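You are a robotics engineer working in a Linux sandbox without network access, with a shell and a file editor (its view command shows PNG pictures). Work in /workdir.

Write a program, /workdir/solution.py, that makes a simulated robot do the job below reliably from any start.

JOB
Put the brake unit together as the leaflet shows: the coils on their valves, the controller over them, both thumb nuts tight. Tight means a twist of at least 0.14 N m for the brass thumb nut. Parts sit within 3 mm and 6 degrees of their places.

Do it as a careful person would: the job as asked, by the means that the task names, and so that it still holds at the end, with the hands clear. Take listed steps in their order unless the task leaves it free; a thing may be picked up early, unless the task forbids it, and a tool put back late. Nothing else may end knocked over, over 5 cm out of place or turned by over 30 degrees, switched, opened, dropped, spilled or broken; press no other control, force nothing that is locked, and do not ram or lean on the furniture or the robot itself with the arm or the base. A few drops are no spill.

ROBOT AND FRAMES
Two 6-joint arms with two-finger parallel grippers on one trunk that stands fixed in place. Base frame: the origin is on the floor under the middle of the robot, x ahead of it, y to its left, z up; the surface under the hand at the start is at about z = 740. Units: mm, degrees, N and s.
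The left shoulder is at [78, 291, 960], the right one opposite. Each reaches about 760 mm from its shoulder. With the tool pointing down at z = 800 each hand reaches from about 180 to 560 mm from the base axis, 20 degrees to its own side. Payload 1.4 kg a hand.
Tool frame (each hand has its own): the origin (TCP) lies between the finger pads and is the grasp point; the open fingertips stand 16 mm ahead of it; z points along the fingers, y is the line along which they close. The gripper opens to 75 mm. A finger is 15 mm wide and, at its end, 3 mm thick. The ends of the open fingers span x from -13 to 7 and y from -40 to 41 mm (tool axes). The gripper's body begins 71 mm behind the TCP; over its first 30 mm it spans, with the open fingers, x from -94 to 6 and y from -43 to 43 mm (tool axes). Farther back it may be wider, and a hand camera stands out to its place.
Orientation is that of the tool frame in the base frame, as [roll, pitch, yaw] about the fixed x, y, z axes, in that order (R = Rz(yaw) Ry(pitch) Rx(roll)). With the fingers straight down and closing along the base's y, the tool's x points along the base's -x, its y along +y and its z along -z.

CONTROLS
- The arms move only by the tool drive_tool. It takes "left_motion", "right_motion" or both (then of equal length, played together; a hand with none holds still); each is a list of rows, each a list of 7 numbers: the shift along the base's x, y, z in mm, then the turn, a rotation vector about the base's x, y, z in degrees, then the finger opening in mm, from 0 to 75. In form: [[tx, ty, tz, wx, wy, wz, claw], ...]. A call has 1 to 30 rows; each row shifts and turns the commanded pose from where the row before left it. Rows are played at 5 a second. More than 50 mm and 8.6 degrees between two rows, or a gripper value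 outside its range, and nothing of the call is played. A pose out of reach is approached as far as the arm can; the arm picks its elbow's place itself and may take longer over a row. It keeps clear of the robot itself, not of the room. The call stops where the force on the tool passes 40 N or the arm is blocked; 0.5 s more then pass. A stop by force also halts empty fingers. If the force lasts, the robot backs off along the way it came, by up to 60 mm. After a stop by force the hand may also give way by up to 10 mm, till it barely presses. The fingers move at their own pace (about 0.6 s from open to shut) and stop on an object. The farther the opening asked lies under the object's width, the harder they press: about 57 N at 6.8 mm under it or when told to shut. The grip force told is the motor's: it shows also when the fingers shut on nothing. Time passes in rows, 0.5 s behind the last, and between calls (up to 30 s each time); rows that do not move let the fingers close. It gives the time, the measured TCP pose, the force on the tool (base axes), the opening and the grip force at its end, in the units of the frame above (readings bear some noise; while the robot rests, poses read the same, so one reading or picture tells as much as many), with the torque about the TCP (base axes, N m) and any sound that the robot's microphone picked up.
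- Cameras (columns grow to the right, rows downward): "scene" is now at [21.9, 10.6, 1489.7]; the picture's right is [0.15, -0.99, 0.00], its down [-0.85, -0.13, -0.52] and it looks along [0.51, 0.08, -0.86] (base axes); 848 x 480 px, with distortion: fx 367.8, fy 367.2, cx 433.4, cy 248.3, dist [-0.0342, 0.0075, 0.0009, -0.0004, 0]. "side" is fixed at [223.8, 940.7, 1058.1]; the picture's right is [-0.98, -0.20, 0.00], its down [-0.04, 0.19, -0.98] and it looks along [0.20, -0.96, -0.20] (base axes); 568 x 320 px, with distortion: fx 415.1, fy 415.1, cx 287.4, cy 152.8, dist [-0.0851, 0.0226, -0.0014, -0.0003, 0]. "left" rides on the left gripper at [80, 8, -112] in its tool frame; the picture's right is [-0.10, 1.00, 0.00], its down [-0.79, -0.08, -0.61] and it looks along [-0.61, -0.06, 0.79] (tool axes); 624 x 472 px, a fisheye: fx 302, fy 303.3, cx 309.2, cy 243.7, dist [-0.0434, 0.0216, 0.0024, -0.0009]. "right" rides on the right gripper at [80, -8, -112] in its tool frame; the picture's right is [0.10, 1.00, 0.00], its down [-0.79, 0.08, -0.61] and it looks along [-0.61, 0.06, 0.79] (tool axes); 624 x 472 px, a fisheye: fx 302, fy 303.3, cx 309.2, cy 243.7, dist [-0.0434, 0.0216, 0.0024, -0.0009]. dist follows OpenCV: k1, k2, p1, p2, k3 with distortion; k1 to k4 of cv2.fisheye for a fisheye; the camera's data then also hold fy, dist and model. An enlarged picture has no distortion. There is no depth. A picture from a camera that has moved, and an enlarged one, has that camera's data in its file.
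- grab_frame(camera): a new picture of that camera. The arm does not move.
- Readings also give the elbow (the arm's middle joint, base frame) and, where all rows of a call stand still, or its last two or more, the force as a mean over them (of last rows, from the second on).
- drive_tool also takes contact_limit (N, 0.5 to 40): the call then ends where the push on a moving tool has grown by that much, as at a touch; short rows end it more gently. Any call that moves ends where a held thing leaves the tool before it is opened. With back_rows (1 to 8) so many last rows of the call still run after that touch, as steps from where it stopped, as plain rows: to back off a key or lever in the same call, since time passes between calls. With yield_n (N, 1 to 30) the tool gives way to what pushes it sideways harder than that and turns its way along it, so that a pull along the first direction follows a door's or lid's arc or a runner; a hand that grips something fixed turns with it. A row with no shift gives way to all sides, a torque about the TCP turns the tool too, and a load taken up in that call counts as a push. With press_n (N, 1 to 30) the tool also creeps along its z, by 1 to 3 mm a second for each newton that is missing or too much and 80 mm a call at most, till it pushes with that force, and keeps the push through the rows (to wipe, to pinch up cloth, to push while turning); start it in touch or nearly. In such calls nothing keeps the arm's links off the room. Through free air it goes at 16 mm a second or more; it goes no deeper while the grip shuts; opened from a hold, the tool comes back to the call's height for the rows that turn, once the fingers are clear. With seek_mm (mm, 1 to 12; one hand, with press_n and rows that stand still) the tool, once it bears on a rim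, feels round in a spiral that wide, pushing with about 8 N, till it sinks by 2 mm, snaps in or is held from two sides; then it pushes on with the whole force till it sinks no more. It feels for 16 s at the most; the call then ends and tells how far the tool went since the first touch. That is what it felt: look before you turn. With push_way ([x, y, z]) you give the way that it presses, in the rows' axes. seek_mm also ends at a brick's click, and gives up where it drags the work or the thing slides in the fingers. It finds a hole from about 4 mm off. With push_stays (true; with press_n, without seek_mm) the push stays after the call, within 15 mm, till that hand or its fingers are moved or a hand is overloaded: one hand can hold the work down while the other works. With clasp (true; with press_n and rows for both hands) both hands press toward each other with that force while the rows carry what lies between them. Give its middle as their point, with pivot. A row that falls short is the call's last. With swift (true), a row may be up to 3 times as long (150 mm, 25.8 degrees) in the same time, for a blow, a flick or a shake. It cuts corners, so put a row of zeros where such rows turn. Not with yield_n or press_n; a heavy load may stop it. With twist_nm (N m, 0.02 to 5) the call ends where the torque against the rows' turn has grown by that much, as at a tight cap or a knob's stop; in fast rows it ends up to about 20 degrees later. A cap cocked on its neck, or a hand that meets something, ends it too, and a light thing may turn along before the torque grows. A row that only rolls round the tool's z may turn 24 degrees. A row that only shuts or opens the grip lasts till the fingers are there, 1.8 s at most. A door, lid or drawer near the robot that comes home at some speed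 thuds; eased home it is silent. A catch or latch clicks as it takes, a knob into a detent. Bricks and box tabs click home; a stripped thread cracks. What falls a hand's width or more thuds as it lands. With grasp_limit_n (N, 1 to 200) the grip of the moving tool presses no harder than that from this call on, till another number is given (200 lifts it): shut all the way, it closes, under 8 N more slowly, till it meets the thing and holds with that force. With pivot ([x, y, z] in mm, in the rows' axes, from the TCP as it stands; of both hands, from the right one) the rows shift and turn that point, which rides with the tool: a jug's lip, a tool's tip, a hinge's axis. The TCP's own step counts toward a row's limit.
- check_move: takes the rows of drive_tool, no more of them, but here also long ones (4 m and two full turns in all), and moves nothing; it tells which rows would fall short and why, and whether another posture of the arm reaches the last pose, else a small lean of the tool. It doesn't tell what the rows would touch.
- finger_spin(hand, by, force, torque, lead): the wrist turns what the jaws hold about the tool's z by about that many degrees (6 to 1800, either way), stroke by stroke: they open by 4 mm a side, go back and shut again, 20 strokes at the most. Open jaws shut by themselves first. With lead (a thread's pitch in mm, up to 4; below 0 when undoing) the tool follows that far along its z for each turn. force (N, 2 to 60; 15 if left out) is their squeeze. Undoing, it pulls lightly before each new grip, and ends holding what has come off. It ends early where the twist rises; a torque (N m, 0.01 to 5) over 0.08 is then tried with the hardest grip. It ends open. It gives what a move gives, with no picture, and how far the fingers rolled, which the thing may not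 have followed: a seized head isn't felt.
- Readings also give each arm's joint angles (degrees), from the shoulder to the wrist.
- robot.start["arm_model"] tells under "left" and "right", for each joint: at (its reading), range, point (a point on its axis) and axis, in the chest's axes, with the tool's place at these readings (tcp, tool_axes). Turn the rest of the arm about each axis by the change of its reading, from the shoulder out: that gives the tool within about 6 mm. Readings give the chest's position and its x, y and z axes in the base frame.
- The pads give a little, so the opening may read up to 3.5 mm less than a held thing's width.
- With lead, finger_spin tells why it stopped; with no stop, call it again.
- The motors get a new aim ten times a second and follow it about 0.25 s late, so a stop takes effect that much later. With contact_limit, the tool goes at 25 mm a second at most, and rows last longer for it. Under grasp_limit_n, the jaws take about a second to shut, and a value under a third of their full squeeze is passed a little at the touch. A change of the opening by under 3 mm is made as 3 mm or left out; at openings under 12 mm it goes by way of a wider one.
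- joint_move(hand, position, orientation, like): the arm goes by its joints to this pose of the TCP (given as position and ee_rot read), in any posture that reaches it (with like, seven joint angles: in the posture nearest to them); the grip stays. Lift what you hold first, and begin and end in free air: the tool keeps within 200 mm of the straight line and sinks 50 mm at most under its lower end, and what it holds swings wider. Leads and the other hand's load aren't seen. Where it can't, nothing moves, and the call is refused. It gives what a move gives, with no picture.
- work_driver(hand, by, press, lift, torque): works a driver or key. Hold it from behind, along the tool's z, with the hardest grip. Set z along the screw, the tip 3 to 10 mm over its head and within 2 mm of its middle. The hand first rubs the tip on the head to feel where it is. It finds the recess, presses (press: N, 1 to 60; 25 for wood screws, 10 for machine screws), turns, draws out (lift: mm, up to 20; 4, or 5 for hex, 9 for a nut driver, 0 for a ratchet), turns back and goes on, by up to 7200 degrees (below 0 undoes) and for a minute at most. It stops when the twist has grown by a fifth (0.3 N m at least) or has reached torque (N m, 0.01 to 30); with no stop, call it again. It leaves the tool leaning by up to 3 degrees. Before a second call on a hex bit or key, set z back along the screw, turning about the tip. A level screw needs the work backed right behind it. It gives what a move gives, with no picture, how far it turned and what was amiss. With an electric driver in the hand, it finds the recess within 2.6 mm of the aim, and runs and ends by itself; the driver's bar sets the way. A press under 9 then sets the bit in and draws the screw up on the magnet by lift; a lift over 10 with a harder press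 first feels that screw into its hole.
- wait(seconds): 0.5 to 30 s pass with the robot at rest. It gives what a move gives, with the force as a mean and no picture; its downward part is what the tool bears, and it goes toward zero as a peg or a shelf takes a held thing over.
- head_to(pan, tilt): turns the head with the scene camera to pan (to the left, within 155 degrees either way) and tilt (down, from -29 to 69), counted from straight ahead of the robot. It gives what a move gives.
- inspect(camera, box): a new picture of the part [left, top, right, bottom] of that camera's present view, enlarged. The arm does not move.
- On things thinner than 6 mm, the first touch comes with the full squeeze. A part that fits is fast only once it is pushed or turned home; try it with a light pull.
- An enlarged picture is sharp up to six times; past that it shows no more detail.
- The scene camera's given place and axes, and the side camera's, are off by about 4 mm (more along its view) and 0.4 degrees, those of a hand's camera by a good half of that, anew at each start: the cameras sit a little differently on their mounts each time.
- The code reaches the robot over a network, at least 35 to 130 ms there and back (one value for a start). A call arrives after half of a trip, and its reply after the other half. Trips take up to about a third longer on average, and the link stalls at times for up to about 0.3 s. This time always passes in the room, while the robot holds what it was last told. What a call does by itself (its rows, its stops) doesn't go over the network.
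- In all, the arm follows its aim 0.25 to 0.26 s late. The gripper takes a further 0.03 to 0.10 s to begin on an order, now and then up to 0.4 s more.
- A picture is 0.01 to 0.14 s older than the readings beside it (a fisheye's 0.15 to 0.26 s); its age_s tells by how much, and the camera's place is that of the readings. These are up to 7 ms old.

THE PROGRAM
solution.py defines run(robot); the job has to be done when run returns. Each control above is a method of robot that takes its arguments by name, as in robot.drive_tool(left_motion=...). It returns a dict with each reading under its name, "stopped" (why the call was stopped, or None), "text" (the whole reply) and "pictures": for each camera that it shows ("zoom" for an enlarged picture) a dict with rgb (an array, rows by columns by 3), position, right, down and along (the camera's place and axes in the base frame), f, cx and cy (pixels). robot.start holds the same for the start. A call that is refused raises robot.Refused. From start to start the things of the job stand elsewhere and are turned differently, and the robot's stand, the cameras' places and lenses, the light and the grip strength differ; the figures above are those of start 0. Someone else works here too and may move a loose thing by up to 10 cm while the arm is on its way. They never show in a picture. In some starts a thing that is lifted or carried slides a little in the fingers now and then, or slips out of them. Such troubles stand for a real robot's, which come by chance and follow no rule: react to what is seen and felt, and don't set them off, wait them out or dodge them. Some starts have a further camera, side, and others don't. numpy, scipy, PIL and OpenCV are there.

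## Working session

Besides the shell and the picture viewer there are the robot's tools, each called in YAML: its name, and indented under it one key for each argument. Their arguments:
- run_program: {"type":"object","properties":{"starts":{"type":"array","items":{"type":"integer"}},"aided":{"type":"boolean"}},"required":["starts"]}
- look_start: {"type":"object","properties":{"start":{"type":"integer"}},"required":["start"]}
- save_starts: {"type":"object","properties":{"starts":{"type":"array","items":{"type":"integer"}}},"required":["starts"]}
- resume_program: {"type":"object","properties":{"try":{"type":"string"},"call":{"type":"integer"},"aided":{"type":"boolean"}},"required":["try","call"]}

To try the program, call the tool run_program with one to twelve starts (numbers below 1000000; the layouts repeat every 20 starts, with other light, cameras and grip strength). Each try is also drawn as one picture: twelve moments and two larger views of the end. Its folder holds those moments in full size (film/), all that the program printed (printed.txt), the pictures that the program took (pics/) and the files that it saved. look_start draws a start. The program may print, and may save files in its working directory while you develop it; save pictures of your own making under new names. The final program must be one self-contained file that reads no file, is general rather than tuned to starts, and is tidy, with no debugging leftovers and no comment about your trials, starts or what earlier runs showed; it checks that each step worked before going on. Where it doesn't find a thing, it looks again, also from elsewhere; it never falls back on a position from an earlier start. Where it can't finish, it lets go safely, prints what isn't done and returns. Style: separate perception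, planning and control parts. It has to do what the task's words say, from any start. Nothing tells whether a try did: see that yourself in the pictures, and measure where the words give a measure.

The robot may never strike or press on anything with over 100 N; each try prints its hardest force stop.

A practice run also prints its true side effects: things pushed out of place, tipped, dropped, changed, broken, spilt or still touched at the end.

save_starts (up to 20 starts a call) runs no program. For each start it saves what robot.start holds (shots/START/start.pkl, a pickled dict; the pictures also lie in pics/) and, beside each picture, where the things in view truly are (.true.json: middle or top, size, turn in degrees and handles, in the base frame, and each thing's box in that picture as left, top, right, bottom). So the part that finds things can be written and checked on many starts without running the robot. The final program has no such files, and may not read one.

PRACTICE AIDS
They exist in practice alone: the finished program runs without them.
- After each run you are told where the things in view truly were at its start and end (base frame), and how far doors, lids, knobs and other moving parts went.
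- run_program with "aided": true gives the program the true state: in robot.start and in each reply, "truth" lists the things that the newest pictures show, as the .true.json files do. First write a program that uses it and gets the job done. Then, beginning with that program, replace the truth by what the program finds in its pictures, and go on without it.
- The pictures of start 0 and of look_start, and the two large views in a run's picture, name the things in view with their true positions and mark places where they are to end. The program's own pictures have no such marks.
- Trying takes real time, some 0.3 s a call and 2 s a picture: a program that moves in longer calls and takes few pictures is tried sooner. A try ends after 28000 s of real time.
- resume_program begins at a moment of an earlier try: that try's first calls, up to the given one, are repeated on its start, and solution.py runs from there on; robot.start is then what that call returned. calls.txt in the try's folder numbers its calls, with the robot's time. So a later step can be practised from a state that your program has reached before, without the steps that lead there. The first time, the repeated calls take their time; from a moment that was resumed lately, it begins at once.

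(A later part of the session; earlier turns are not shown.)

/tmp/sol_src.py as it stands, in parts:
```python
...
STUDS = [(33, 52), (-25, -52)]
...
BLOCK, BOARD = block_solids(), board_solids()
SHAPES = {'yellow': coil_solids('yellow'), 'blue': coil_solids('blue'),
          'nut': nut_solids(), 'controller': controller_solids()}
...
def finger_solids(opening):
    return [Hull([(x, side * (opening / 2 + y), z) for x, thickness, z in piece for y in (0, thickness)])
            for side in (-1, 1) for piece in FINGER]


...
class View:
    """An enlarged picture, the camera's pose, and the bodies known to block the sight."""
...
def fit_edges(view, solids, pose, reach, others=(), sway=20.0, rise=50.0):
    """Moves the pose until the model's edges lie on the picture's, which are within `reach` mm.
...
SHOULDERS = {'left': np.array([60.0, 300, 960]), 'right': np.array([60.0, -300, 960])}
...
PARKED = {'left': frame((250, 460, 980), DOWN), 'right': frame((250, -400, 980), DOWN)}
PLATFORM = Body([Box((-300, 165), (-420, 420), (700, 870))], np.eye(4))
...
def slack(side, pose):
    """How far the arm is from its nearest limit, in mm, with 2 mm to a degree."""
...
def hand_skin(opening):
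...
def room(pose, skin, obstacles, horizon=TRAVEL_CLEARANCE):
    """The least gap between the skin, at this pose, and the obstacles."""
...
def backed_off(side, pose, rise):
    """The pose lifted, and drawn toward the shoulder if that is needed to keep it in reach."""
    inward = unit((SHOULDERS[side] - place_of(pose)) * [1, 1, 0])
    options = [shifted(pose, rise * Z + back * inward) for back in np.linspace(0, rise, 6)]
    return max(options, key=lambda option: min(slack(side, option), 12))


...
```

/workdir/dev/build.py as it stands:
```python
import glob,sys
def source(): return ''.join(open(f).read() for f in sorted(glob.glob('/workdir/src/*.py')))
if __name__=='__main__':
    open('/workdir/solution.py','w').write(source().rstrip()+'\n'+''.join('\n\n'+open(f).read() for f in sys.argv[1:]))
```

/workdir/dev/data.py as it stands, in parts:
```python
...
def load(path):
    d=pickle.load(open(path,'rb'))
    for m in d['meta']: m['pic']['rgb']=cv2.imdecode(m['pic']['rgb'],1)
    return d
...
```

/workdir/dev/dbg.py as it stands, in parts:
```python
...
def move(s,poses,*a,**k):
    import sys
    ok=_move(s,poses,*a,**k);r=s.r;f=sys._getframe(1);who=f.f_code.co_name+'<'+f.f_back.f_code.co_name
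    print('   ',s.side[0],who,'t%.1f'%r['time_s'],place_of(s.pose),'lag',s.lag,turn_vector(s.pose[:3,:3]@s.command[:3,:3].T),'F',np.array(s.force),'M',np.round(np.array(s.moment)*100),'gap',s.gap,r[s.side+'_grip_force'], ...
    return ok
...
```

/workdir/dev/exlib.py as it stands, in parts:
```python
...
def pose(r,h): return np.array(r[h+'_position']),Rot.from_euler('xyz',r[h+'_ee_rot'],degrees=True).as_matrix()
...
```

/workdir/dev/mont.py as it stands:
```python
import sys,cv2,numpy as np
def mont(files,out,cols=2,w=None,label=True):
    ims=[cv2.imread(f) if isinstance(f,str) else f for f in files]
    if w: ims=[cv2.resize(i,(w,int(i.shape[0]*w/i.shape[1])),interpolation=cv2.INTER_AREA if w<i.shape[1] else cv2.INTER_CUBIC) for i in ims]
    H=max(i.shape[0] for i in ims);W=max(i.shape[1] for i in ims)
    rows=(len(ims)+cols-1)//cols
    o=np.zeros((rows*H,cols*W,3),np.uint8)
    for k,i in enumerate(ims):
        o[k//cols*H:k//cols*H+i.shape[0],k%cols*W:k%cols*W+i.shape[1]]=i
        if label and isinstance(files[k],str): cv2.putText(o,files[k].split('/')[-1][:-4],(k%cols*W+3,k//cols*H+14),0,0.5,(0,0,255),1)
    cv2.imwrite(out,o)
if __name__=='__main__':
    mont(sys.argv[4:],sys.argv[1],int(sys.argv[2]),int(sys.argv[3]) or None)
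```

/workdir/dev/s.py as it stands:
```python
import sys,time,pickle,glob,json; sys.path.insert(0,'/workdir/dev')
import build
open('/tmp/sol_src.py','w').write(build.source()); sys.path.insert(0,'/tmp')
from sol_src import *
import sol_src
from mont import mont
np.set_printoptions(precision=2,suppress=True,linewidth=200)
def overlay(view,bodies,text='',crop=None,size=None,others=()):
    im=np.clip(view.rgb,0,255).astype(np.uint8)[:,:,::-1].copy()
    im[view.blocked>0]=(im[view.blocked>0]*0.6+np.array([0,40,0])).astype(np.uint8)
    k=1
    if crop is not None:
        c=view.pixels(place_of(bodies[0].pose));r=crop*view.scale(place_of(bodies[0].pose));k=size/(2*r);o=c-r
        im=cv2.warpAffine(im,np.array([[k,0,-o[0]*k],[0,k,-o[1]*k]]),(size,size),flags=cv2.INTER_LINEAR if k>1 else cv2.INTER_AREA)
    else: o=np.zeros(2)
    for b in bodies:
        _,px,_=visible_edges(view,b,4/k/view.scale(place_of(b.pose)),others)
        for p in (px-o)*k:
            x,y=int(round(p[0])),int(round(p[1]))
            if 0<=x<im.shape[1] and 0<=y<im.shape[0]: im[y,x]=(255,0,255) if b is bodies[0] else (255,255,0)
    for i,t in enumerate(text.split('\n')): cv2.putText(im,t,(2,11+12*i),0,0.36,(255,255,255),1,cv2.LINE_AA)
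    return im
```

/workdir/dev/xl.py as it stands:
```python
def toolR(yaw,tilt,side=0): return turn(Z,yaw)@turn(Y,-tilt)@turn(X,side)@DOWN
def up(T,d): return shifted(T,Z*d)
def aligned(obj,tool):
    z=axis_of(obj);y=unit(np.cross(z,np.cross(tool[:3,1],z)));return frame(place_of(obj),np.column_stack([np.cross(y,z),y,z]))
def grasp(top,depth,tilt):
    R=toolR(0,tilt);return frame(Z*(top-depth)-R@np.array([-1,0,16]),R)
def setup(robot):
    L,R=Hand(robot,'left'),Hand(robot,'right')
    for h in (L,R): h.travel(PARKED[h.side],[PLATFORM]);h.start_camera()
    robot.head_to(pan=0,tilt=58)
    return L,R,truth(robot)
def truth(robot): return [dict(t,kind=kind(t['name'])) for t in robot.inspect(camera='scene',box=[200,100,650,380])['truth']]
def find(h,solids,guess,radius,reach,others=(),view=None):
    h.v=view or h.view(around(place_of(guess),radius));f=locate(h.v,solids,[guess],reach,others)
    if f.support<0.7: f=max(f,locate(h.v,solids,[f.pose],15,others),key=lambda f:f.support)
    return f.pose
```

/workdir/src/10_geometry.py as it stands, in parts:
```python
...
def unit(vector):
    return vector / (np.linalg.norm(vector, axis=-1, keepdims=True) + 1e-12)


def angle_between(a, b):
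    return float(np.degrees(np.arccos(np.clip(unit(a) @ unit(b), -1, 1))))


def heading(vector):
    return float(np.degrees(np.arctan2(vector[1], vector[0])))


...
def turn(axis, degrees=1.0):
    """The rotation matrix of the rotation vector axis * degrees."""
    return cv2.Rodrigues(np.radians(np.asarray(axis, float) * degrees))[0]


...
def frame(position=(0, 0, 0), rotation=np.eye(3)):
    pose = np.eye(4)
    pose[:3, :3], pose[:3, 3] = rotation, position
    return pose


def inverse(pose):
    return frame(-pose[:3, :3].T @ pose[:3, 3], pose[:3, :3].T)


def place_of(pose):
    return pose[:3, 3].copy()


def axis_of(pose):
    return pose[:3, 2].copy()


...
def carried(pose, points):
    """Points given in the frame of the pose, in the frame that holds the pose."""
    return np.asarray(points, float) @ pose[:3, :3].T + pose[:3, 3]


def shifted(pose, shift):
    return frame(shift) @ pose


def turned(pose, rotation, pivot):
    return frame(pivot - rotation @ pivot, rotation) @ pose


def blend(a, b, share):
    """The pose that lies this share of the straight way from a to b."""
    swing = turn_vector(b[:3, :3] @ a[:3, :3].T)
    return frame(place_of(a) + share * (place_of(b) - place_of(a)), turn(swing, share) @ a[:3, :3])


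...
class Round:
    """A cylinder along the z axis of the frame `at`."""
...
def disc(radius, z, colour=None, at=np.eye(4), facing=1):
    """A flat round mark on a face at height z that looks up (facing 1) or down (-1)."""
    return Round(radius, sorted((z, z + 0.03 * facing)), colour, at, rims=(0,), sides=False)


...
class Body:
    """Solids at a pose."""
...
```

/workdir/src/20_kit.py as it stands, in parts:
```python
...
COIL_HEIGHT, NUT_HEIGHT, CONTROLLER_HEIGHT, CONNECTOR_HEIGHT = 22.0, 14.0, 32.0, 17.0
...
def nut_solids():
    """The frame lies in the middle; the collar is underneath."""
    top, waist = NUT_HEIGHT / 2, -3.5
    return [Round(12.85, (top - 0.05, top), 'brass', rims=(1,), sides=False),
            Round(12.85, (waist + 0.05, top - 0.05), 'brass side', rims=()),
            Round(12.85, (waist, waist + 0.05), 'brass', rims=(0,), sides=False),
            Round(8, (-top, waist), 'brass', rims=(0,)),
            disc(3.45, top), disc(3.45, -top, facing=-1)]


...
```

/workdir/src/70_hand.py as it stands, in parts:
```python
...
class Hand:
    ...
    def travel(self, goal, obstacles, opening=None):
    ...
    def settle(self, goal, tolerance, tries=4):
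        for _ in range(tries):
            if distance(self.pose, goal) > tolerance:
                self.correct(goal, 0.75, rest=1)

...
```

View /workdir/view/a.png

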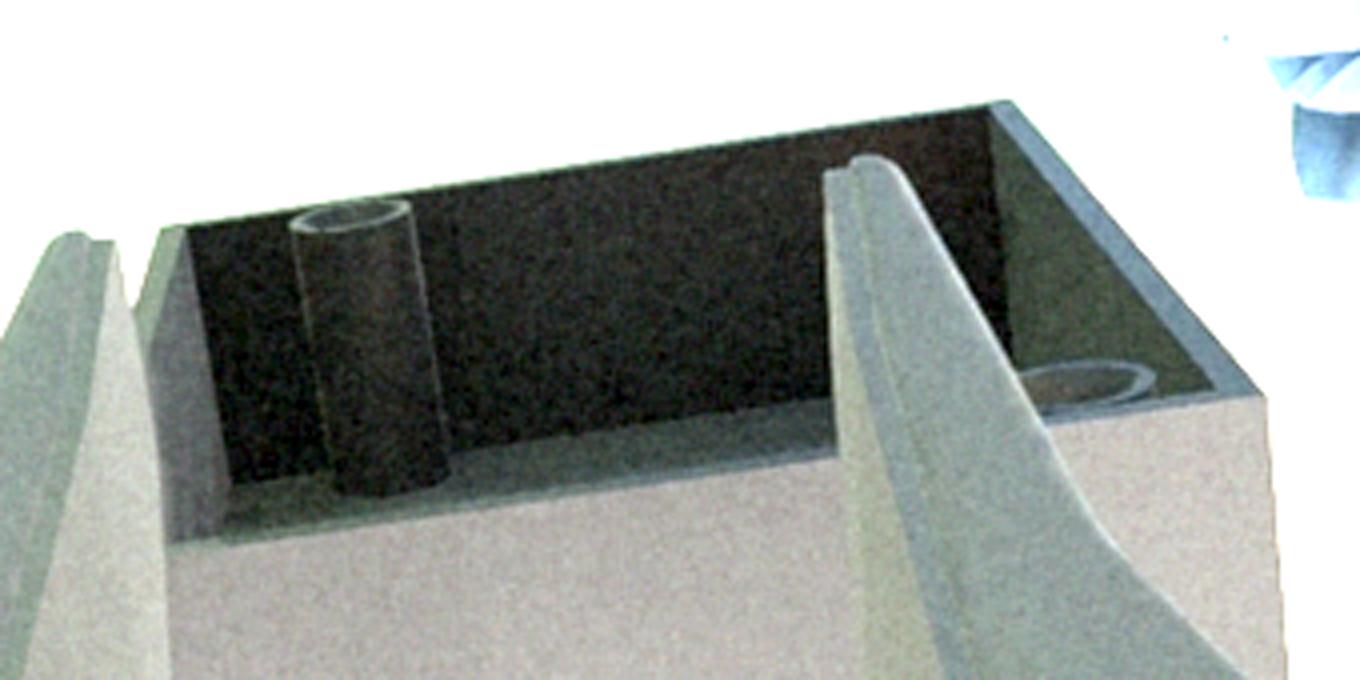

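```bash
cd /workdir && cat >> dev/xl.py <<'E'
def pick_round(h,k,P,yaw,tilt,depth,obs,force=15):
    top=11 if k!='nut' else 7;G=grasp(top,depth,tilt);obj=frame(P,turn(Z,yaw))
    h.travel(backed_off(h.side,obj@G,60),obs,44)
    obj=aligned(find(h,SHAPES[k],obj,40,25),h.pose)
    h.move([up(obj@G,14)]);obj=aligned(find(h,SHAPES[k],obj,25,6),h.pose)
    h.move([obj@G],pace=8);h.settle(obj@G,1.2,2)
    h.move([],0,grasp_limit_n=force)
    h.move([up(h.command,30)],pace=10)
    h.kind=k;h.held=inverse(h.pose)@aligned(find(h,SHAPES[k],h.pose@inverse(G),25,6),h.pose)
    return G
E
cat > dev/ex6.py <<'E'
SAVE='all'
def run(robot):
    L,R,T=setup(robot)
    C=frame((494.5,60,826));B=up(C,-32);obs=[PLATFORM,Body(BLOCK,B),Body(BOARD,B),Body(SHAPES['controller'],C)]
    h=R;k='nut';P=np.array([428.,-208,755]);tilt=32;x,y=STUDS[1]
    G=pick_round(h,k,P,14,tilt,8,obs)
    yaw=heading(carried(C,[x,y,0])-SHOULDERS['right']);half=45
    def seat(a,z=0): return frame((x,y,7+z),turn(Z,yaw+a))
    for a in(-60,-45,0,45,60): print(a,slack('right',C@seat(a,12)@G),room(C@seat(a)@G,hand_skin(34),obs))
    h.travel(backed_off('right',C@seat(half)@inverse(h.held),60),obs)
    c=find(h,SHAPES['controller'],C,100,25,[Body(SHAPES[k],h.pose@h.held)])
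    h.move([c@seat(half,17)@inverse(h.held)],pace=15)
    def rel(held=True,n=None):
        nonlocal c
        n=h.pose@h.held if n is None else n
        c=find(h,SHAPES['controller'],c,90,4,[Body(SHAPES[k],n)])
        n=aligned(find(h,SHAPES[k],n,25,4),h.pose)
        if held: h.held=inverse(h.pose)@n
        r=inverse(c@frame((x,y,7)))@n;print('REL',place_of(r),'tilt %.1f'%angle_between(axis_of(r),Z),'in tool',place_of(inverse(h.pose)@n),[(t['centre'],t['yaw'],t['tilt']) for t in LAST[0] if 'nut' in t['name'] and t['centre'][2]>800])
        return n
    LAST=[[]];ins=robot.inspect
    class W:
        def __getattr__(s,n): return getattr(robot,n)
        def inspect(s,**k):
            r=robot.inspect(**k);LAST[0]=r.get('truth') or [];return r
    h.camera.robot=W()
    rel();h.settle(c@seat(half,13)@inverse(h.held),0.6);rel();h.settle(c@seat(half,12)@inverse(h.held),0.6);rel()
    for i in range(3):
        h.move([shifted(h.command,-axis_of(c)*4)],pace=2,rest=1);n=rel()
    for i in range(12):
        piv=place_of(n);ax=axis_of(c);c0=h.command
        h.move([turned(c0,turn(ax,-2*half*(j+1)/12),piv+place_of(c0)-place_of(h.pose)) for j in range(12)],rest=1)
        n=rel()
        h.move([],35,rest=2)
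        n=rel(False,n);z=place_of(inverse(c)@n)[2]-7
        h.move([c@seat(-half+2*half*j/12,z)@G for j in range(13)],rest=1)
        n=rel(False,n);h.settle(c@seat(half,z)@G,1.2,2)
        h.move([],0,grasp_limit_n=15);n=rel(True,n)
    h.move([],35,rest=2);h.move([up(h.command,50)]);h.kind=None
    h.travel(PARKED['right'],obs)
    robot.inspect(camera='scene',box=[330,150,470,230])
E
python3 dev/build.py dev/dbg.py dev/xl.py dev/ex6.py
```

```text
(no output)
```

resume_program:
  try: "013_start40"
  call: 236
  aided: true

```text
start 40: the program ran to its end; ended at 491 s after 211 calls; force stops 0; side effects: none; picture: runs/014_start40/film.png
truly, at the start (base frame, mm): yellow valve coil middle [650.0, 179.0, 751.0], turned 103.0 degrees; yellow valve coil middle [553.0, 387.0, 751.0], turned -135.0 degrees; yellow valve coil middle [382.0, 211.0, 751.0], turned -4.0 degrees; blue valve coil middle [367.0, 154.0, 751.0], turned -25.0 degrees; blue valve coil middle [510.0, 255.0, 759.0], turned -177.0 degrees; blue valve coil middle [450.0, 309.0, 759.0], turned 16.0 degrees; brake controller middle [591.0, -102.0, 772.0], turned 142.0 degrees; brass thumb nut middle [428.0, -208.0, 755.0], turned 53.0 degrees; brass thumb nut middle [322.0, -124.0, 747.0], turned 28.0 degrees; brake valve block middle [522.0, 60.0, 791.0], turned -90.0 degrees; short blue kit board middle [505.0, 60.0, 748.0], turned -90.0 degrees
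truly, at the end (base frame, mm): yellow valve coil middle [515.0, 59.0, 805.0], turned 92.0 degrees; yellow valve coil middle [516.0, 30.0, 805.0], turned -177.0 degrees; yellow valve coil middle [515.0, 90.0, 805.0], turned -9.0 degrees; blue valve coil middle [475.0, 59.0, 805.0], turned -29.0 degrees; blue valve coil middle [476.0, 30.0, 805.0], turned 156.0 degrees; blue valve coil middle [475.0, 90.0, 805.0], turned -11.0 degrees; brake controller middle [495.0, 60.0, 818.0], turned -89.0 degrees; brass thumb nut middle [471.0, 8.0, 836.0], turned 115.0 degrees; brass thumb nut middle [322.0, -124.0, 747.0], turned 28.0 degrees
5 doubt 0.48 d [-1.1 -1.9  1. ] rot [ 0.5  1.1 -0.2] 0.1s
REL [-6.4 -1.1  3. ] tilt 10.6 in tool [-0.9  6.  12.3] [([471.0, 8.0, 836.0], -154.0, 0)]
    r run<<module> t473.0 [455.5  17.3 856.9] lag [ 1.8 12.8  3.4] [ 2.8 -0.7  0.6] F [-1.9 -0.6  0.6] M [-7.  3.  9.] gap 24.1 14.5 
  #115 controller r4 sup 0.82 col 2.2 doubt 0.13 d [-3.7  5.6  4.4] rot [ 0.9 -0.7 -0.3] 0.3s
  #116 nut r4 sup 0.89 col 2.3 doubt 0.24 d [ 6.8 -5.8 -0.9] rot [-10.5  -6.5  -1.1] 0.2s
REL [ 5.  -0.1  1.1] tilt 0.3 in tool [-6.6  1.  17.1] [([471.0, 8.0, 836.0], 116.0, 0)]
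    r run<<module> t474.7 [454.8  12.6 855.1] lag [1.1 8.1 1.6] [ 1.7 -0.   0.3] F [-3.  -0.8  0.4] M [ 8. -4.  3.] gap 35.1 0.9 
  #117 controller r4 sup 0.84 col 2.2 doubt 0.15 d [0.2 0.5 0.2] rot [ 0.  -0.1  0.1] 0.2s
  #118 nut r4 sup 0.83 col 2.6 doubt 0.23 d [0.2 0.5 0.2] rot [-0.1 -0.  -0. ] 0.2s
REL [ 5.  -0.   1.1] tilt 0.2 in tool [-7.9  6.8 15.8] [([471.0, 8.0, 836.0], 116.0, 0)]
    r run<<module> t478.8 [465.3   9.  859.9] lag [1.3 0.7 1.5] [ 0.  -0.5 -0.6] F [-3.9 -2.1 -0.6] M [ 5. -1. -2.] gap 35.0 0.0 
  #119 controller r4 sup 0.83 col 2.1 doubt 0.13 d [ 3.1 -5.9 -4.2] rot [-0.9  0.9  0.3] 0.2s
  #120 nut r4 sup 0.80 col 1.7 doubt 0.18 d [-1.5 -0.8 -3.4] rot [-0.8  0.9 -0. ] 0.2s
REL [-0.1  5.   1.1] tilt 0.2 in tool [ 2.2 -1.9 18.3] [([471.0, 8.0, 836.0], 116.0, 0)]
    r correct<settle t480.3 [467.5   3.5 857.1] lag [1.7 0.  2. ] [-0.  -0.5 -1. ] F [-3.9 -2.2  0.7] M [-2.  0.  0.] gap 35.0 0.1 
    r correct<settle t481.3 [468.5   3.  855.9] lag [2.5 0.2 2. ] [ 0.1 -0.5 -0.8] F [-1.6 -1.1  0.4] M [ 0. -5. -1.] gap 35.0 0.0 
    r run<<module> t483.1 [468.2   2.7 854.3] lag [ 2.2 -0.1  0.4] [-0.2 -0.2 -0.6] F [-3.2 -1.3 -0.3] M [ 1. -8.  3.] gap 23.9 14.4 
  #121 controller r4 sup 0.83 col 2.3 doubt 0.18 d [ 0.6 -0.4 -0.2] rot [-0.1 -0.1 -0.1] 0.2s
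  #122 nut r4 sup 0.31 col 0.3 doubt 0.42 d [-4.4 -7.   1.8] rot [-4.   6.7 -0.1] 0.2s
  #123 nut r15 sup 0.31 col 0.5 doubt 0.54 d [-1.5  0.4 -0.7] rot [-2.6  2.   0.2] 0.1s
REL [-4.9 -1.7  3.4] tilt 7.7 in tool [-1.   4.4 10.9] [([471.0, 8.0, 836.0], 115.0, 0)]
    r run<<module> t485.1 [467.3   2.9 854.3] lag [1.3 0.1 0.4] [-0.2 -0.1 -0.5] F [ 0.1  0.9 -0.9] M [ 2.  0. -3.] gap 34.8 0.1 
    r run<<module> t486.4 [468.7   2.2 904.1] lag [ 2.7 -0.6  0.2] [-0.2 -0.3 -0.6] F [-2.1  0.4 -1.3] M [ 2. -1. -3.] gap 34.8 0.1 
    r travel<run t490.8 [ 252.1 -401.5  980.1] lag [ 2.1 -1.5  0.1] [-0.1 -0.2  0.5] F [ 1.9 -1.9  1.1] M [4. 0. 4.] gap 34.8 0.0
```

```bash
cd /workdir && sed -n 3,42p runs/014_start40/printed.txt | cut -c1-150; grep REL runs/014_start40/printed.txt | cut -c1-120; cd runs/014_start40; python3 ../../dev/mont.py ../../view/a.png 4 450 o00{3,5,6}.jpg o0{16,18,20,22}.jpg o122.jpg
```

```text
    r travel<pick_round t286.5 [ 416.  -211.   825.6] lag [-3.  -0.7 -1.4] [-0.3  0.3 -0.1] F [-0.9 -0.5  1.3] M [-3.  2.  1.] gap 43.7 0.1 
  #1 nut r25 sup 0.93 col 2.9 doubt 0.26 d [5.1 3.9 5.4] rot [-0.1 -3.4 -0. ] 0.2s
    r pick_round<run t288.2 [ 422.8 -205.8  783.5] lag [-0.6  0.5 -2.4] [-0.1  0.  -0.1] F [-0.4 -0.6  2.2] M [1. 3. 1.] gap 43.7 0.1 
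  #2 nut r6 sup 0.84 col 2.9 doubt 0.16 d [-3.3  2.   1.6] rot [ 0.1 -0.   0. ] 0.2s
    r pick_round<run t289.9 [ 418.4 -203.9  772.5] lag [-1.7  0.5 -0.9] [-0.2  0.3 -0.1] F [1.  0.2 0.9] M [-1.  7.  1.] gap 43.6 0.0 
    r correct<settle t291.1 [ 418.7 -204.3  772.4] lag [-2.6  0.4 -1.7] [-0.3  0.3 -0.1] F [-0.3 -1.   6.2] M [ 8. 21.  5.] gap 43.6 0.0 
    r correct<settle t292.1 [ 418.8 -205.1  772.7] lag [-3.6 -0.4 -2.2] [-0.2  0.5 -0.3] F [-0.7  0.4  1.2] M [ 0. -1.  2.] gap 43.7 0.0 
    r pick_round<run t294.4 [ 420.8 -204.4  773.9] lag [-1.6  0.3 -1. ] [-0.3  0.3 -0.3] F [ 0.2 -0.8 -0.4] M [ 3. -1.  1.] gap 25.0 12.0 
    r pick_round<run t296.2 [ 419.7 -205.4  802.8] lag [-2.7 -0.7 -2.1] [-0.3  0.4 -0.4] F [ 0.2 -0.3 -1.5] M [ 1. -1.  3.] gap 25.0 12.5 
  #3 nut r6 sup 0.82 col 2.6 doubt 0.23 d [-0.6  0.7  0.3] rot [ 0.1 -0.1  0. ] 0.2s
-60 49.81951988588577 2.29056515036757
-45 72.44547961521641 2.29056515036757
0 104.05318633424235 2.29056515036757
45 72.44547961521641 2.29056515036757
60 49.81951988588577 2.29056515036757
    r travel<run t300.3 [465.3  -2.  902.7] lag [-3.7 -1.1 -2. ] [-0.4  0.1 -0.7] F [3.9 0.3 0.6] M [-4.  3. -2.] gap 25.0 12.3 
  #4 controller r25 sup 0.83 col 2.3 doubt 0.18 d [ 3.1  5.5 11.4] rot [ 0.8 -3.3 -0.3] 0.3s
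    r run<<module> t302.3 [467.2   3.1 869.8] lag [-2.7 -1.2 -1. ] [-0.6  0.5 -0.3] F [3.5 2.2 0.1] M [ 2. -1.  0.] gap 25.0 12.1 
  #5 controller r4 sup 0.88 col 2.2 doubt 0.17 d [-2.9  0.9  0.5] rot [ 0.1  0.1 -0. ] 0.2s
  #6 nut r4 sup 0.84 col 1.8 doubt 0.23 d [ 0.1 -0.3 -0.3] rot [ 0.1 -0.   0. ] 0.2s
REL [ 0.2 -2.6 15.1] tilt 0.7 in tool [-0.9  0.7 14.7] [([470.0, 0.0, 850.0], 119.0, 1)]
    r correct<settle t303.9 [467.3   5.1 867.6] lag [-2.5 -1.1 -1.6] [-0.7  0.4 -0.2] F [2.7 1.6 0.5] M [-6.  3. -1.] gap 25.0 12.5 
  #7 controller r4 sup 0.88 col 2.3 doubt 0.17 d [-0.4  0.2 -0.1] rot [ 0.1 -0.2 -0.2] 0.2s
  #8 nut r4 sup 0.84 col 2.0 doubt 0.23 d [-0.1 -0.2  0.1] rot [-0. -0. -0.] 0.2s
REL [ 0.8 -1.  13.4] tilt 0.4 in tool [-0.8  0.7 14.5] [([471.0, 2.0, 848.0], 119.0, 1)]
    r correct<settle t305.5 [466.5   5.4 865.5] lag [-2.7 -1.5 -2.6] [-0.9  0.5 -0. ] F [ 3.6  2.4 -0.3] M [-1.  1.  0.] gap 25.0 11.7 
    r correct<settle t306.5 [466.7   5.4 865.8] lag [-2.5 -2.1 -2.7] [-0.7  0.4 -0.1] F [ 3.7  1.8 -0.3] M [-5. -1.  2.] gap 25.0 12.4 
    r correct<settle t307.4 [466.8   5.4 865.8] lag [-2.3 -2.6 -3. ] [-0.5  0.2 -0.2] F [ 0.8 -0.9 -1.3] M [-6.  1.  2.] gap 25.0 12.0 
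    r correct<settle t308.4 [468.1   7.  869.6] lag [-0.8 -1.5  0.6] [-0.3 -0.  -0.2] F [-3.1 -1.6 -0.7] M [ 2. -5.  2.] gap 25.0 12.0 
  #9 controller r4 sup 0.89 col 2.3 doubt 0.17 d [ 0.1 -0.1 -0.3] rot [-0.1  0.2  0.1] 0.2s
  #10 nut r4 sup 0.84 col 1.5 doubt 0.23 d [ 0.3  0.4 -0.2] rot [-0.  -0.1 -0. ] 0.2s
REL [ 1.8  1.5 15.4] tilt 0.7 in tool [-1.   0.5 14.9] [([472.0, 4.0, 851.0], 119.0, 1)]
    r run<<module> t310.2 [466.5   6.9 864.6] lag [-2.6 -1.7 -0.4] [-0.6  0.4 -0.2] F [-3.3 -2.1  0.1] M [ 0.  2. -1.] gap 25.0 12.2 
  #11 controller r4 sup 0.87 col 2.3 doubt 0.17 d [-0.  -0.4 -0.4] rot [-0.   0.1  0. ] 0.2s
  #12 nut r4 sup 0.84 col 1.8 doubt 0.23 d [ 0.1 -0.4  0.1] rot [-0.   0.1  0. ] 0.2s
REL [-0.1  1.3 10.8] tilt 0.2 in tool [-0.7  0.3 14.6] [([470.0, 4.0, 846.0], 119.0, 0)]
    r run<<module> t312.2 [467.5   7.2 861. ] lag [-1.8 -1.4 -0.1] [-0.6  0.3 -0.2] F [-0.6 -0.5  1.4] M [ 0.  3. -3.] gap 25.0 12.1 
  #13 controller r4 sup 0.85 col 2.3 doubt 0.17 d [-0.4  0.1 -0.1] rot [-0.  0. -0.] 0.2s
  #14 nut r4 sup 0.83 col 1.1 doubt 0.23 d [-0.4  0.5 -0. ] rot [ 0.1 -0.1  0. ] 0.2s
REL [0.8 1.8 7.3] tilt 0.4 in tool [-1.1  0.8 14.8] [([471.0, 4.0, 843.0], 119.0, 0)]
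REL [ 0.2 -2.6 15.1] tilt 0.7 in tool [-0.9  0.7 14.7] [([470.0, 0.0, 850.0], 119.0, 1)]
REL [ 0.8 -1.  13.4] tilt 0.4 in tool [-0.8  0.7 14.5] [([471.0, 2.0, 848.0], 119.0, 1)]
REL [ 1.8  1.5 15.4] tilt 0.7 in tool [-1.   0.5 14.9] [([472.0, 4.0, 851.0], 119.0, 1)]
REL [-0.1  1.3 10.8] tilt 0.2 in tool [-0.7  0.3 14.6] [([470.0, 4.0, 846.0], 119.0, 0)]
REL [0.8 1.8 7.3] tilt 0.4 in tool [-1.1  0.8 14.8] [([471.0, 4.0, 843.0], 119.0, 0)]
REL [0.9 2.1 6.7] tilt 0.3 in tool [-1.1  0.3 14.8] [([471.0, 5.0, 842.0], 119.0, 0)]
REL [ 4.8 -0.5  3.9] tilt 0.2 in tool [-0.9  0.9 13.8] [([470.0, 8.0, 839.0], 29.0, 0)]
REL [ 4.4 -0.4  4. ] tilt 0.1 in tool [-1.9  1.6 12.5] [([470.0, 8.0, 839.0], 29.0, 0)]
REL [0.2 5.6 3.5] tilt 0.3 in tool [-0.1 -4.2 18.5] [([470.0, 8.0, 839.0], 29.0, 0)]
REL [-0.1  5.8  3.6] tilt 0.4 in tool [-4.   0.6 18.7] [([470.0, 8.0, 839.0], 29.0, 0)]
REL [ 4.8 -0.3  3.6] tilt 0.2 in tool [-4.2  1.  17.7] [([470.0, 8.0, 839.0], -61.0, 0)]
REL [ 4.9 -0.3  3.6] tilt 0.2 in tool [-6.2  1.7 15.7] [([470.0, 8.0, 839.0], -61.0, 0)]
REL [0.3 5.5 3.9] tilt 0.3 in tool [ 1.6 -4.2 17.1] [([470.0, 8.0, 839.0], -60.0, 0)]
REL [-2.3  2.3  5.1] tilt 3.4 in tool [-3.9  2.  14.4] [([470.0, 8.0, 839.0], -61.0, 0)]
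REL [ 5.  -0.3  3.3] tilt 0.2 in tool [-6.8  1.1 17.3] [([470.0, 8.0, 838.0], -151.0, 0)]
REL [ 4.9 -0.2  3.5] tilt 0.2 in tool [-10.5   4.7  16.3] [([470.0, 8.0, 838.0], -151.0, 0)]
REL [0.1 5.5 3.1] tilt 0.3 in tool [ 1.4 -4.2 18.2] [([470.0, 8.0, 838.0], -151.0, 0)]
REL [-0.1  6.   3.1] tilt 0.3 in tool [-6.4  0.8 18.9] [([470.0, 8.0, 838.0], -151.0, 0)]
REL [ 5.1 -0.5  3.1] tilt 0.2 in tool [-6.9  1.2 18.1] [([470.0, 8.0, 838.0], 117.0, 0)]
REL [ 5.1 -0.4  3.1] tilt 0.2 in tool [-8.6  1.6 16.4] [([470.0, 8.0, 838.0], 117.0, 0)]
REL [0.3 5.6 2.9] tilt 0.4 in tool [ 2.5 -4.4 17.9] [([470.0, 8.0, 838.0], 118.0, 0)]
REL [-4.5 -0.9  5.4] tilt 7.1 in tool [-0.9  4.1 13.2] [([470.0, 8.0, 838.0], 118.0, 0)]
REL [ 4.9 -0.3  2.5] tilt 0.1 in tool [-6.1  0.5 18.3] [([470.0, 8.0, 838.0], 27.0, 0)]
REL [ 4.9 -0.2  2.9] tilt 0.2 in tool [-5.3  5.8 16.9] [([470.0, 8.0, 838.0], 27.0, 0)]
REL [0.  5.3 2.7] tilt 0.3 in tool [ 2.2 -4.  17.9] [([470.0, 8.0, 838.0], 27.0, 0)]
REL [-6.2 -0.3  4.1] tilt 10.6 in tool [-2.2  6.  13.1] [([470.0, 8.0, 838.0], 27.0, 0)]
REL [ 4.9 -0.1  2.6] tilt 0.2 in tool [-7.2  1.1 17.5] [([470.0, 8.0, 838.0], -62.0, 0)]
REL [ 4.9 -0.   2.7] tilt 0.2 in tool [-8.9  6.6 15.4] [([470.0, 8.0, 838.0], -62.0, 0)]
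REL [0.  5.1 2.5] tilt 0.2 in tool [ 1.6 -2.9 19.9] [([470.0, 8.0, 838.0], -62.0, 0)]
REL [-5.  -4.2  6.9] tilt 7.3 in tool [-0.7  4.3  9. ] [([470.0, 8.0, 838.0], -63.0, 0)]
REL [ 5.2 -0.1  2.2] tilt 0.3 in tool [-7.4  1.4 17.6] [([470.0, 8.0, 837.0], -152.0, 0)]
REL [ 4.8 -0.1  2.4] tilt 0.1 in tool [-4.4  6.  16.2] [([470.0, 8.0, 837.0], -152.0, 0)]
REL [-0.   5.3  2.1] tilt 0.3 in tool [ 2.5 -2.  19.1] [([470.0, 8.0, 837.0], -152.0, 0)]
REL [-3.  -0.7  5. ] tilt 4.3 in tool [-2.9  3.  11.1] [([470.0, 8.0, 837.0], -153.0, 0)]
REL [ 5.  -0.1  2.1] tilt 0.3 in tool [-7.7  0.9 16.6] [([470.0, 8.0, 837.0], 118.0, 0)]
REL [ 4.9 -0.1  2.1] tilt 0.2 in tool [-4.4  6.1 15.5] [([470.0, 8.0, 837.0], 118.0, 0)]
REL [-0.  5.  2.] tilt 0.2 in tool [ 2.4 -1.8 18.6] [([470.0, 8.0, 837.0], 118.0, 0)]
REL [-4.4 -2.   5.2] tilt 6.9 in tool [-1.6  4.3 10.8] [([470.0, 8.0, 837.0], 117.0, 0)]
REL [ 5.  -0.2  1.8] tilt 0.2 in tool [-7.2  1.1 17.7] [([471.0, 8.0, 837.0], 27.0, 0)]
REL [ 4.8 -0.1  1.9] tilt 0.2 in tool [-6.5  6.3 16.5] [([471.0, 8.0, 837.0], 27.0, 0)]
REL [0.  5.3 1.7] tilt 0.3 in tool [ 2.  -2.7 18.3] [([471.0, 8.0, 837.0], 27.0, 0)]
REL [-6.4 -1.4  3.6] tilt 10.7 in tool [-1.8  5.8 11.8] [([470.0, 8.0, 837.0], 27.0, 0)]
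REL [ 5.2 -0.2  1.5] tilt 0.2 in tool [-7.9  1.7 17.7] [([471.0, 8.0, 837.0], -62.0, 0)]
REL [ 4.9 -0.1  1.6] tilt 0.2 in tool [-8.4  6.3 16.9] [([471.0, 8.0, 837.0], -62.0, 0)]
REL [0.  5.  1.5] tilt 0.2 in tool [ 2.5 -2.1 18.7] [([471.0, 8.0, 837.0], -62.0, 0)]
REL [-4.4 -1.6  4.7] tilt 6.6 in tool [-0.3  3.9 10.8] [([471.0, 8.0, 837.0], -62.0, 0)]
REL [ 5.  -0.1  1.3] tilt 0.3 in tool [-6.4  1.  16.6] [([471.0, 8.0, 836.0], -154.0, 0)]
REL [ 4.9 -0.1  1.4] tilt 0.2 in tool [-4.  6. 15.] [([471.0, 8.0, 836.0], -154.0, 0)]
REL [-0.   5.2  1.2] tilt 0.2 in tool [ 2.2 -1.9 18.8] [([471.0, 8.0, 836.0], -154.0, 0)]
REL [-6.4 -1.1  3. ] tilt 10.6 in tool [-0.9  6.  12.3] [([471.0, 8.0, 836.0], -154.0, 0)]
REL [ 5.  -0.1  1.1] tilt 0.3 in tool [-6.6  1.  17.1] [([471.0, 8.0, 836.0], 116.0, 0)]
REL [ 5.  -0.   1.1] tilt 0.2 in tool [-7.9  6.8 15.8] [([471.0, 8.0, 836.0], 116.0, 0)]
REL [-0.1  5.   1.1] tilt 0.2 in tool [ 2.2 -1.9 18.3] [([471.0, 8.0, 836.0], 116.0, 0)]
REL [-4.9 -1.7  3.4] tilt 7.7 in tool [-1.   4.4 10.9] [([471.0, 8.0, 836.0], 115.0, 0)]
```

View /workdir/view/a.png

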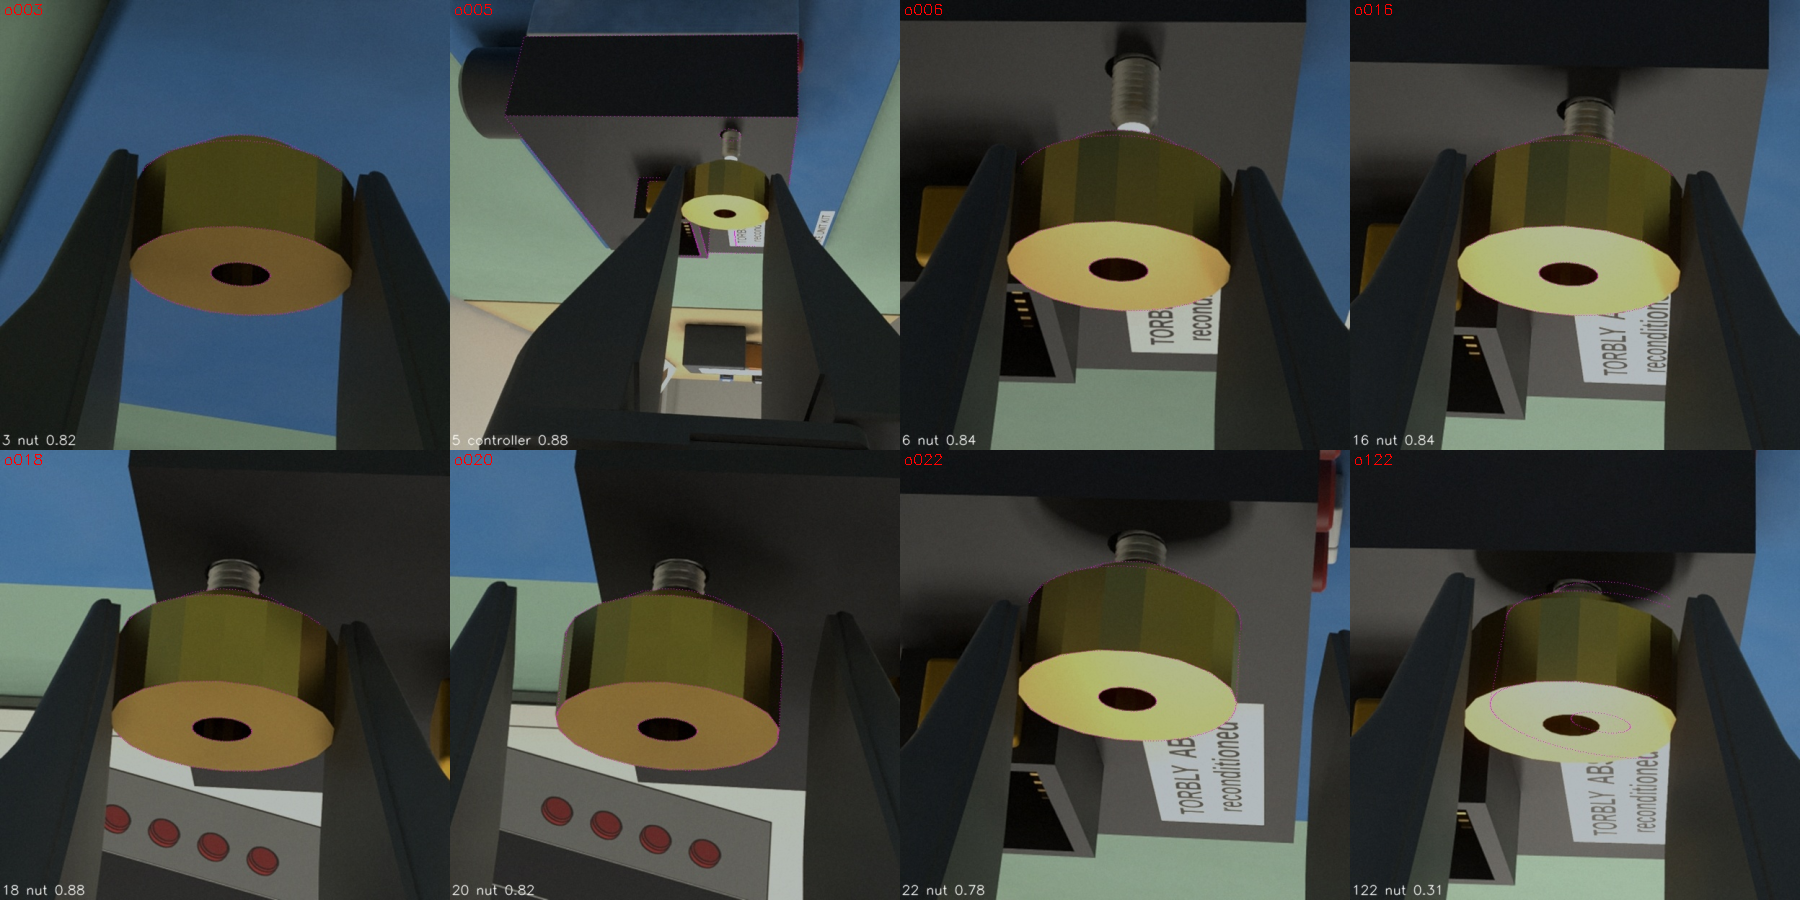

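```bash
cd /workdir
cat >> dev/s.py <<'E'
def solids_of(n): return BLOCK if n=='block' else SHAPES[n]
def loadv(p):
    d=pickle.load(open(p,'rb'))
    v=View(dict(rgb=cv2.imdecode(d['rgb'],1),f=d['f'],cx=d['centre'][0],cy=d['centre'][1]),d['pose'],[1,1,1],[Body(finger_solids(g),P) for g,P in d['blockers']])
    d['others']=[Body(solids_of(n),P) for n,P in d['others'] if n!='?']
    return v,d
E
cat > /tmp/t.py <<'E'
import sys; sys.path.insert(0,'/workdir/dev')
from s import *
def nut(r,h,rc,rb):
    top=7;waist=7-h
    return [Round(r, (top - 0.05, top), 'brass', rims=(1,), sides=False),
            Round(r, (waist + 0.05, top - 0.05), 'brass side', rims=()),
            Round(r, (waist, waist + 0.05), 'brass', rims=(0,), sides=False),
            Round(rc, (-top, waist), 'brass', rims=(0,)),
            disc(rb, top), disc(rb, -top, facing=-1)]
D=[]
for i in (20,22,28,30,36,38,44,46):
    v,d=loadv('/workdir/runs/014_start40/v%03d.pkl'%i);_,c=loadv('/workdir/runs/014_start40/v%03d.pkl'%(i-1))
    print(i,d['name'],c['name']);D.append((v,d['fit'],c['fit']))
for P in [(12.85,10.5,8,3.45),(12.4,10,8,3.3),(12.4,10,7.5,3.3),(12.4,10,7,3.3),(12.4,10,8.5,3.3),(12.4,10,8,3.2),(12.4,10,8,3.4),(12.4,10.3,8,3.3)]:
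    o=[];su=[]
    for v,n,c in D:
        f=fit_edges(v,nut(*P),shifted(n,-unit(place_of(n)-v.eye)*140*(1-P[0]/12.85)),1)
        o.append(place_of(inverse(c@frame((-25,-52,7)))@f.pose));su.append(f.support)
    print(P,np.mean(su).round(3),np.mean(o[0::2],0),np.mean(o[1::2],0))
E
python3 /tmp/t.py
```

```text
20 nut controller
22 nut controller
28 nut controller
30 nut controller
36 controller nut
38 controller nut
44 nut controller
46 nut controller
(12.85, 10.5, 8, 3.45) 0.689 [12.79 25.95 -1.16] [12.31 26.07 -2.23]
(12.4, 10, 8, 3.3) 0.677 [ 7.15 25.73  1.18] [10.04 20.72  0.7 ]
(12.4, 10, 7.5, 3.3) 0.69 [ 7.07 25.71  1.21] [10.21 21.15  0.6 ]
(12.4, 10, 7, 3.3) 0.705 [ 6.98 25.68  1.24] [10.31 21.3   0.62]
(12.4, 10, 8.5, 3.3) 0.675 [ 6.92 25.65  1.27] [10.19 21.03  0.65]
(12.4, 10, 8, 3.2) 0.672 [ 7.16 25.77  1.17] [10.04 20.73  0.7 ]
(12.4, 10, 8, 3.4) 0.652 [ 7.15 25.75  1.17] [10.04 20.69  0.7 ]
(12.4, 10.3, 8, 3.3) 0.615 [ 8.44 25.65  0.7 ] [10.7  21.55  0.12]
```

```bash
cd /workdir && sed -i 's/for i in (20,22,28,30,36,38,44,46):/for i in (20,22,28,30,37,39,46,48):/; s/for P in \[.*/for P in [(12.85,10.5,8,3.45),(12.4,10,8,3.3),(12.4,10,7.5,3.3),(12.4,10,7,3.3),(12.4,10,6.5,3.3),(12.4,10,6,3.3),(12.4,10,7,3.2),(12.4,10,7,3.4),(12.4,9.8,7,3.3),(12.3,10,7,3.3)]:/' /tmp/t.py; grep -E "#(3[4-9]|4[0-9]) " runs/014_start40/printed.txt | cut -c1-40; python3 /tmp/t.py
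```

```text
  #34 controller r4 sup 0.84 col 2.2 dou
  #35 nut r4 sup 0.89 col 2.4 doubt 0.23
  #36 controller r4 sup 0.85 col 2.2 dou
  #37 nut r4 sup 0.85 col 2.4 doubt 0.20
  #38 controller r4 sup 0.89 col 2.1 dou
  #39 nut r4 sup 0.78 col 2.1 doubt 0.19
  #40 controller r4 sup 0.85 col 2.2 dou
  #41 nut r4 sup 0.85 col 0.4 doubt 0.24
  #42 controller r4 sup 0.58 col 1.9 dou
  #43 controller r15 sup 0.84 col 2.2 do
  #44 nut r4 sup 0.90 col 2.4 doubt 0.24
  #45 controller r4 sup 0.85 col 2.2 dou
  #46 nut r4 sup 0.81 col 2.4 doubt 0.18
  #47 controller r4 sup 0.88 col 2.2 dou
  #48 nut r4 sup 0.83 col 1.6 doubt 0.18
  #49 controller r4 sup 0.84 col 2.1 dou
20 nut controller
22 nut controller
28 nut controller
30 nut controller
37 nut controller
39 nut controller
46 nut controller
48 nut controller
(12.85, 10.5, 8, 3.45) 0.814 [ 4.82 -0.31  3.57] [0.22 5.53 3.35]
(12.4, 10, 8, 3.3) 0.812 [-1.05  0.05  5.94] [-0.52  0.06  5.77]
(12.4, 10, 7.5, 3.3) 0.825 [-1.07  0.05  5.95] [-0.52  0.08  5.76]
(12.4, 10, 7, 3.3) 0.834 [-1.08  0.05  5.95] [-0.52  0.05  5.77]
(12.4, 10, 6.5, 3.3) 0.885 [-1.09  0.05  5.96] [-0.54 -0.1   5.83]
(12.4, 10, 6, 3.3) 0.849 [-1.07  0.05  5.95] [-0.52  0.08  5.76]
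(12.4, 10, 7, 3.2) 0.827 [-1.09  0.05  5.96] [-0.53 -0.01  5.8 ]
(12.4, 10, 7, 3.4) 0.792 [-1.07  0.05  5.95] [-0.52  0.04  5.78]
(12.4, 9.8, 7, 3.3) 0.761 [-1.61  0.09  6.16] [-0.64 -1.02  6.23]
(12.3, 10, 7, 3.3) 0.816 [-1.59  0.1   6.17] [-0.61 -0.56  6.05]
```

```bash
cd /workdir && python3 - <<'E'
s=open('src/20_kit.py').read()
s=s.replace("top, waist = NUT_HEIGHT / 2, -3.5","top, waist = NUT_HEIGHT / 2, -3").replace("Round(12.85,","Round(12.42,").replace("Round(8, (-top, waist)","Round(6.5, (-top, waist)").replace("disc(3.45,","disc(3.3,")
open('src/20_kit.py','w').write(s)
E
tail -1 runs/014_start40/calls.txt
cat > dev/ex7.py <<'E'
def run(robot):
    L,R,T=setup(robot)
    C=frame((494.5,60,826));B=up(C,-32);obs=[PLATFORM,Body(BLOCK,B),Body(BOARD,B),Body(SHAPES['controller'],C)]
    h=R;k='nut';tilt=25;x,y=STUDS[1];G=grasp(7,8,tilt)
    yaw=heading(carried(C,[x,y,0])-SHOULDERS['right']);half=50;z=3
    def seat(a,z=0): return frame((x,y,7+z),turn(Z,yaw+a))
    LAST=[[]]
    class W:
        def __getattr__(s,n): return getattr(robot,n)
        def inspect(s,**k):
            r=robot.inspect(**k);LAST[0]=r.get('truth') or [];return r
    h.camera.robot=W()
    def rel(c,reach=5):
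        c=find(h,SHAPES['controller'],c,90,reach,[Body(SHAPES[k],c@seat(0,z))])
        n=aligned(find(h,SHAPES[k],c@seat(0,z),25,4),h.pose)
        r=inverse(c@frame((x,y,7)))@n;print('REL',place_of(r),'in tool',place_of(inverse(h.pose)@n),[(t['centre'],t['yaw'],t['tilt']) for t in LAST[0] if 'nut' in t['name'] and t['centre'][2]>800])
        return c,place_of(r)[2]
    h.travel(backed_off('right',C@seat(-half)@G,60),obs,40)
    b,z=rel(C,25);h.move([b@seat(-half,z+15)@G],pace=15);b,z=rel(b);h.move([b@seat(-half,z)@G],pace=15);b,z=rel(b);a=b
    def at(s): return blend(a,b,s)@seat(half-2*half*s,z)@G
    for i in range(15):
        h.move([at(1-j/13) for j in range(14)],rest=1)
        if i<2: a,z=rel(a,10);h.settle(at(0),1.2,2)
        h.move([],0,grasp_limit_n=10 if i<13 else 15)
        if z>0.4: h.move([at(j/13) for j in range(1,14)],rest=1)
        else:
            for j in range(1,11):
                h.move([at(j/10)],rest=2);print('      Mz',h.r['right_moment'],h.r['right_joint angles'],h.r['text'][h.r['text'].find('sound')-20:][:100] if 'sound' in h.r['text'] else '')
        h.move([],40,rest=2)
        b,z=rel(b)
    h.move([up(h.command,50)])
    h.travel(PARKED['right'],obs)
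    robot.inspect(camera='scene',box=[330,150,470,230])
E
python3 dev/build.py dev/dbg.py dev/xl.py dev/ex7.py
```

```text
447 490.9 s inspect
```

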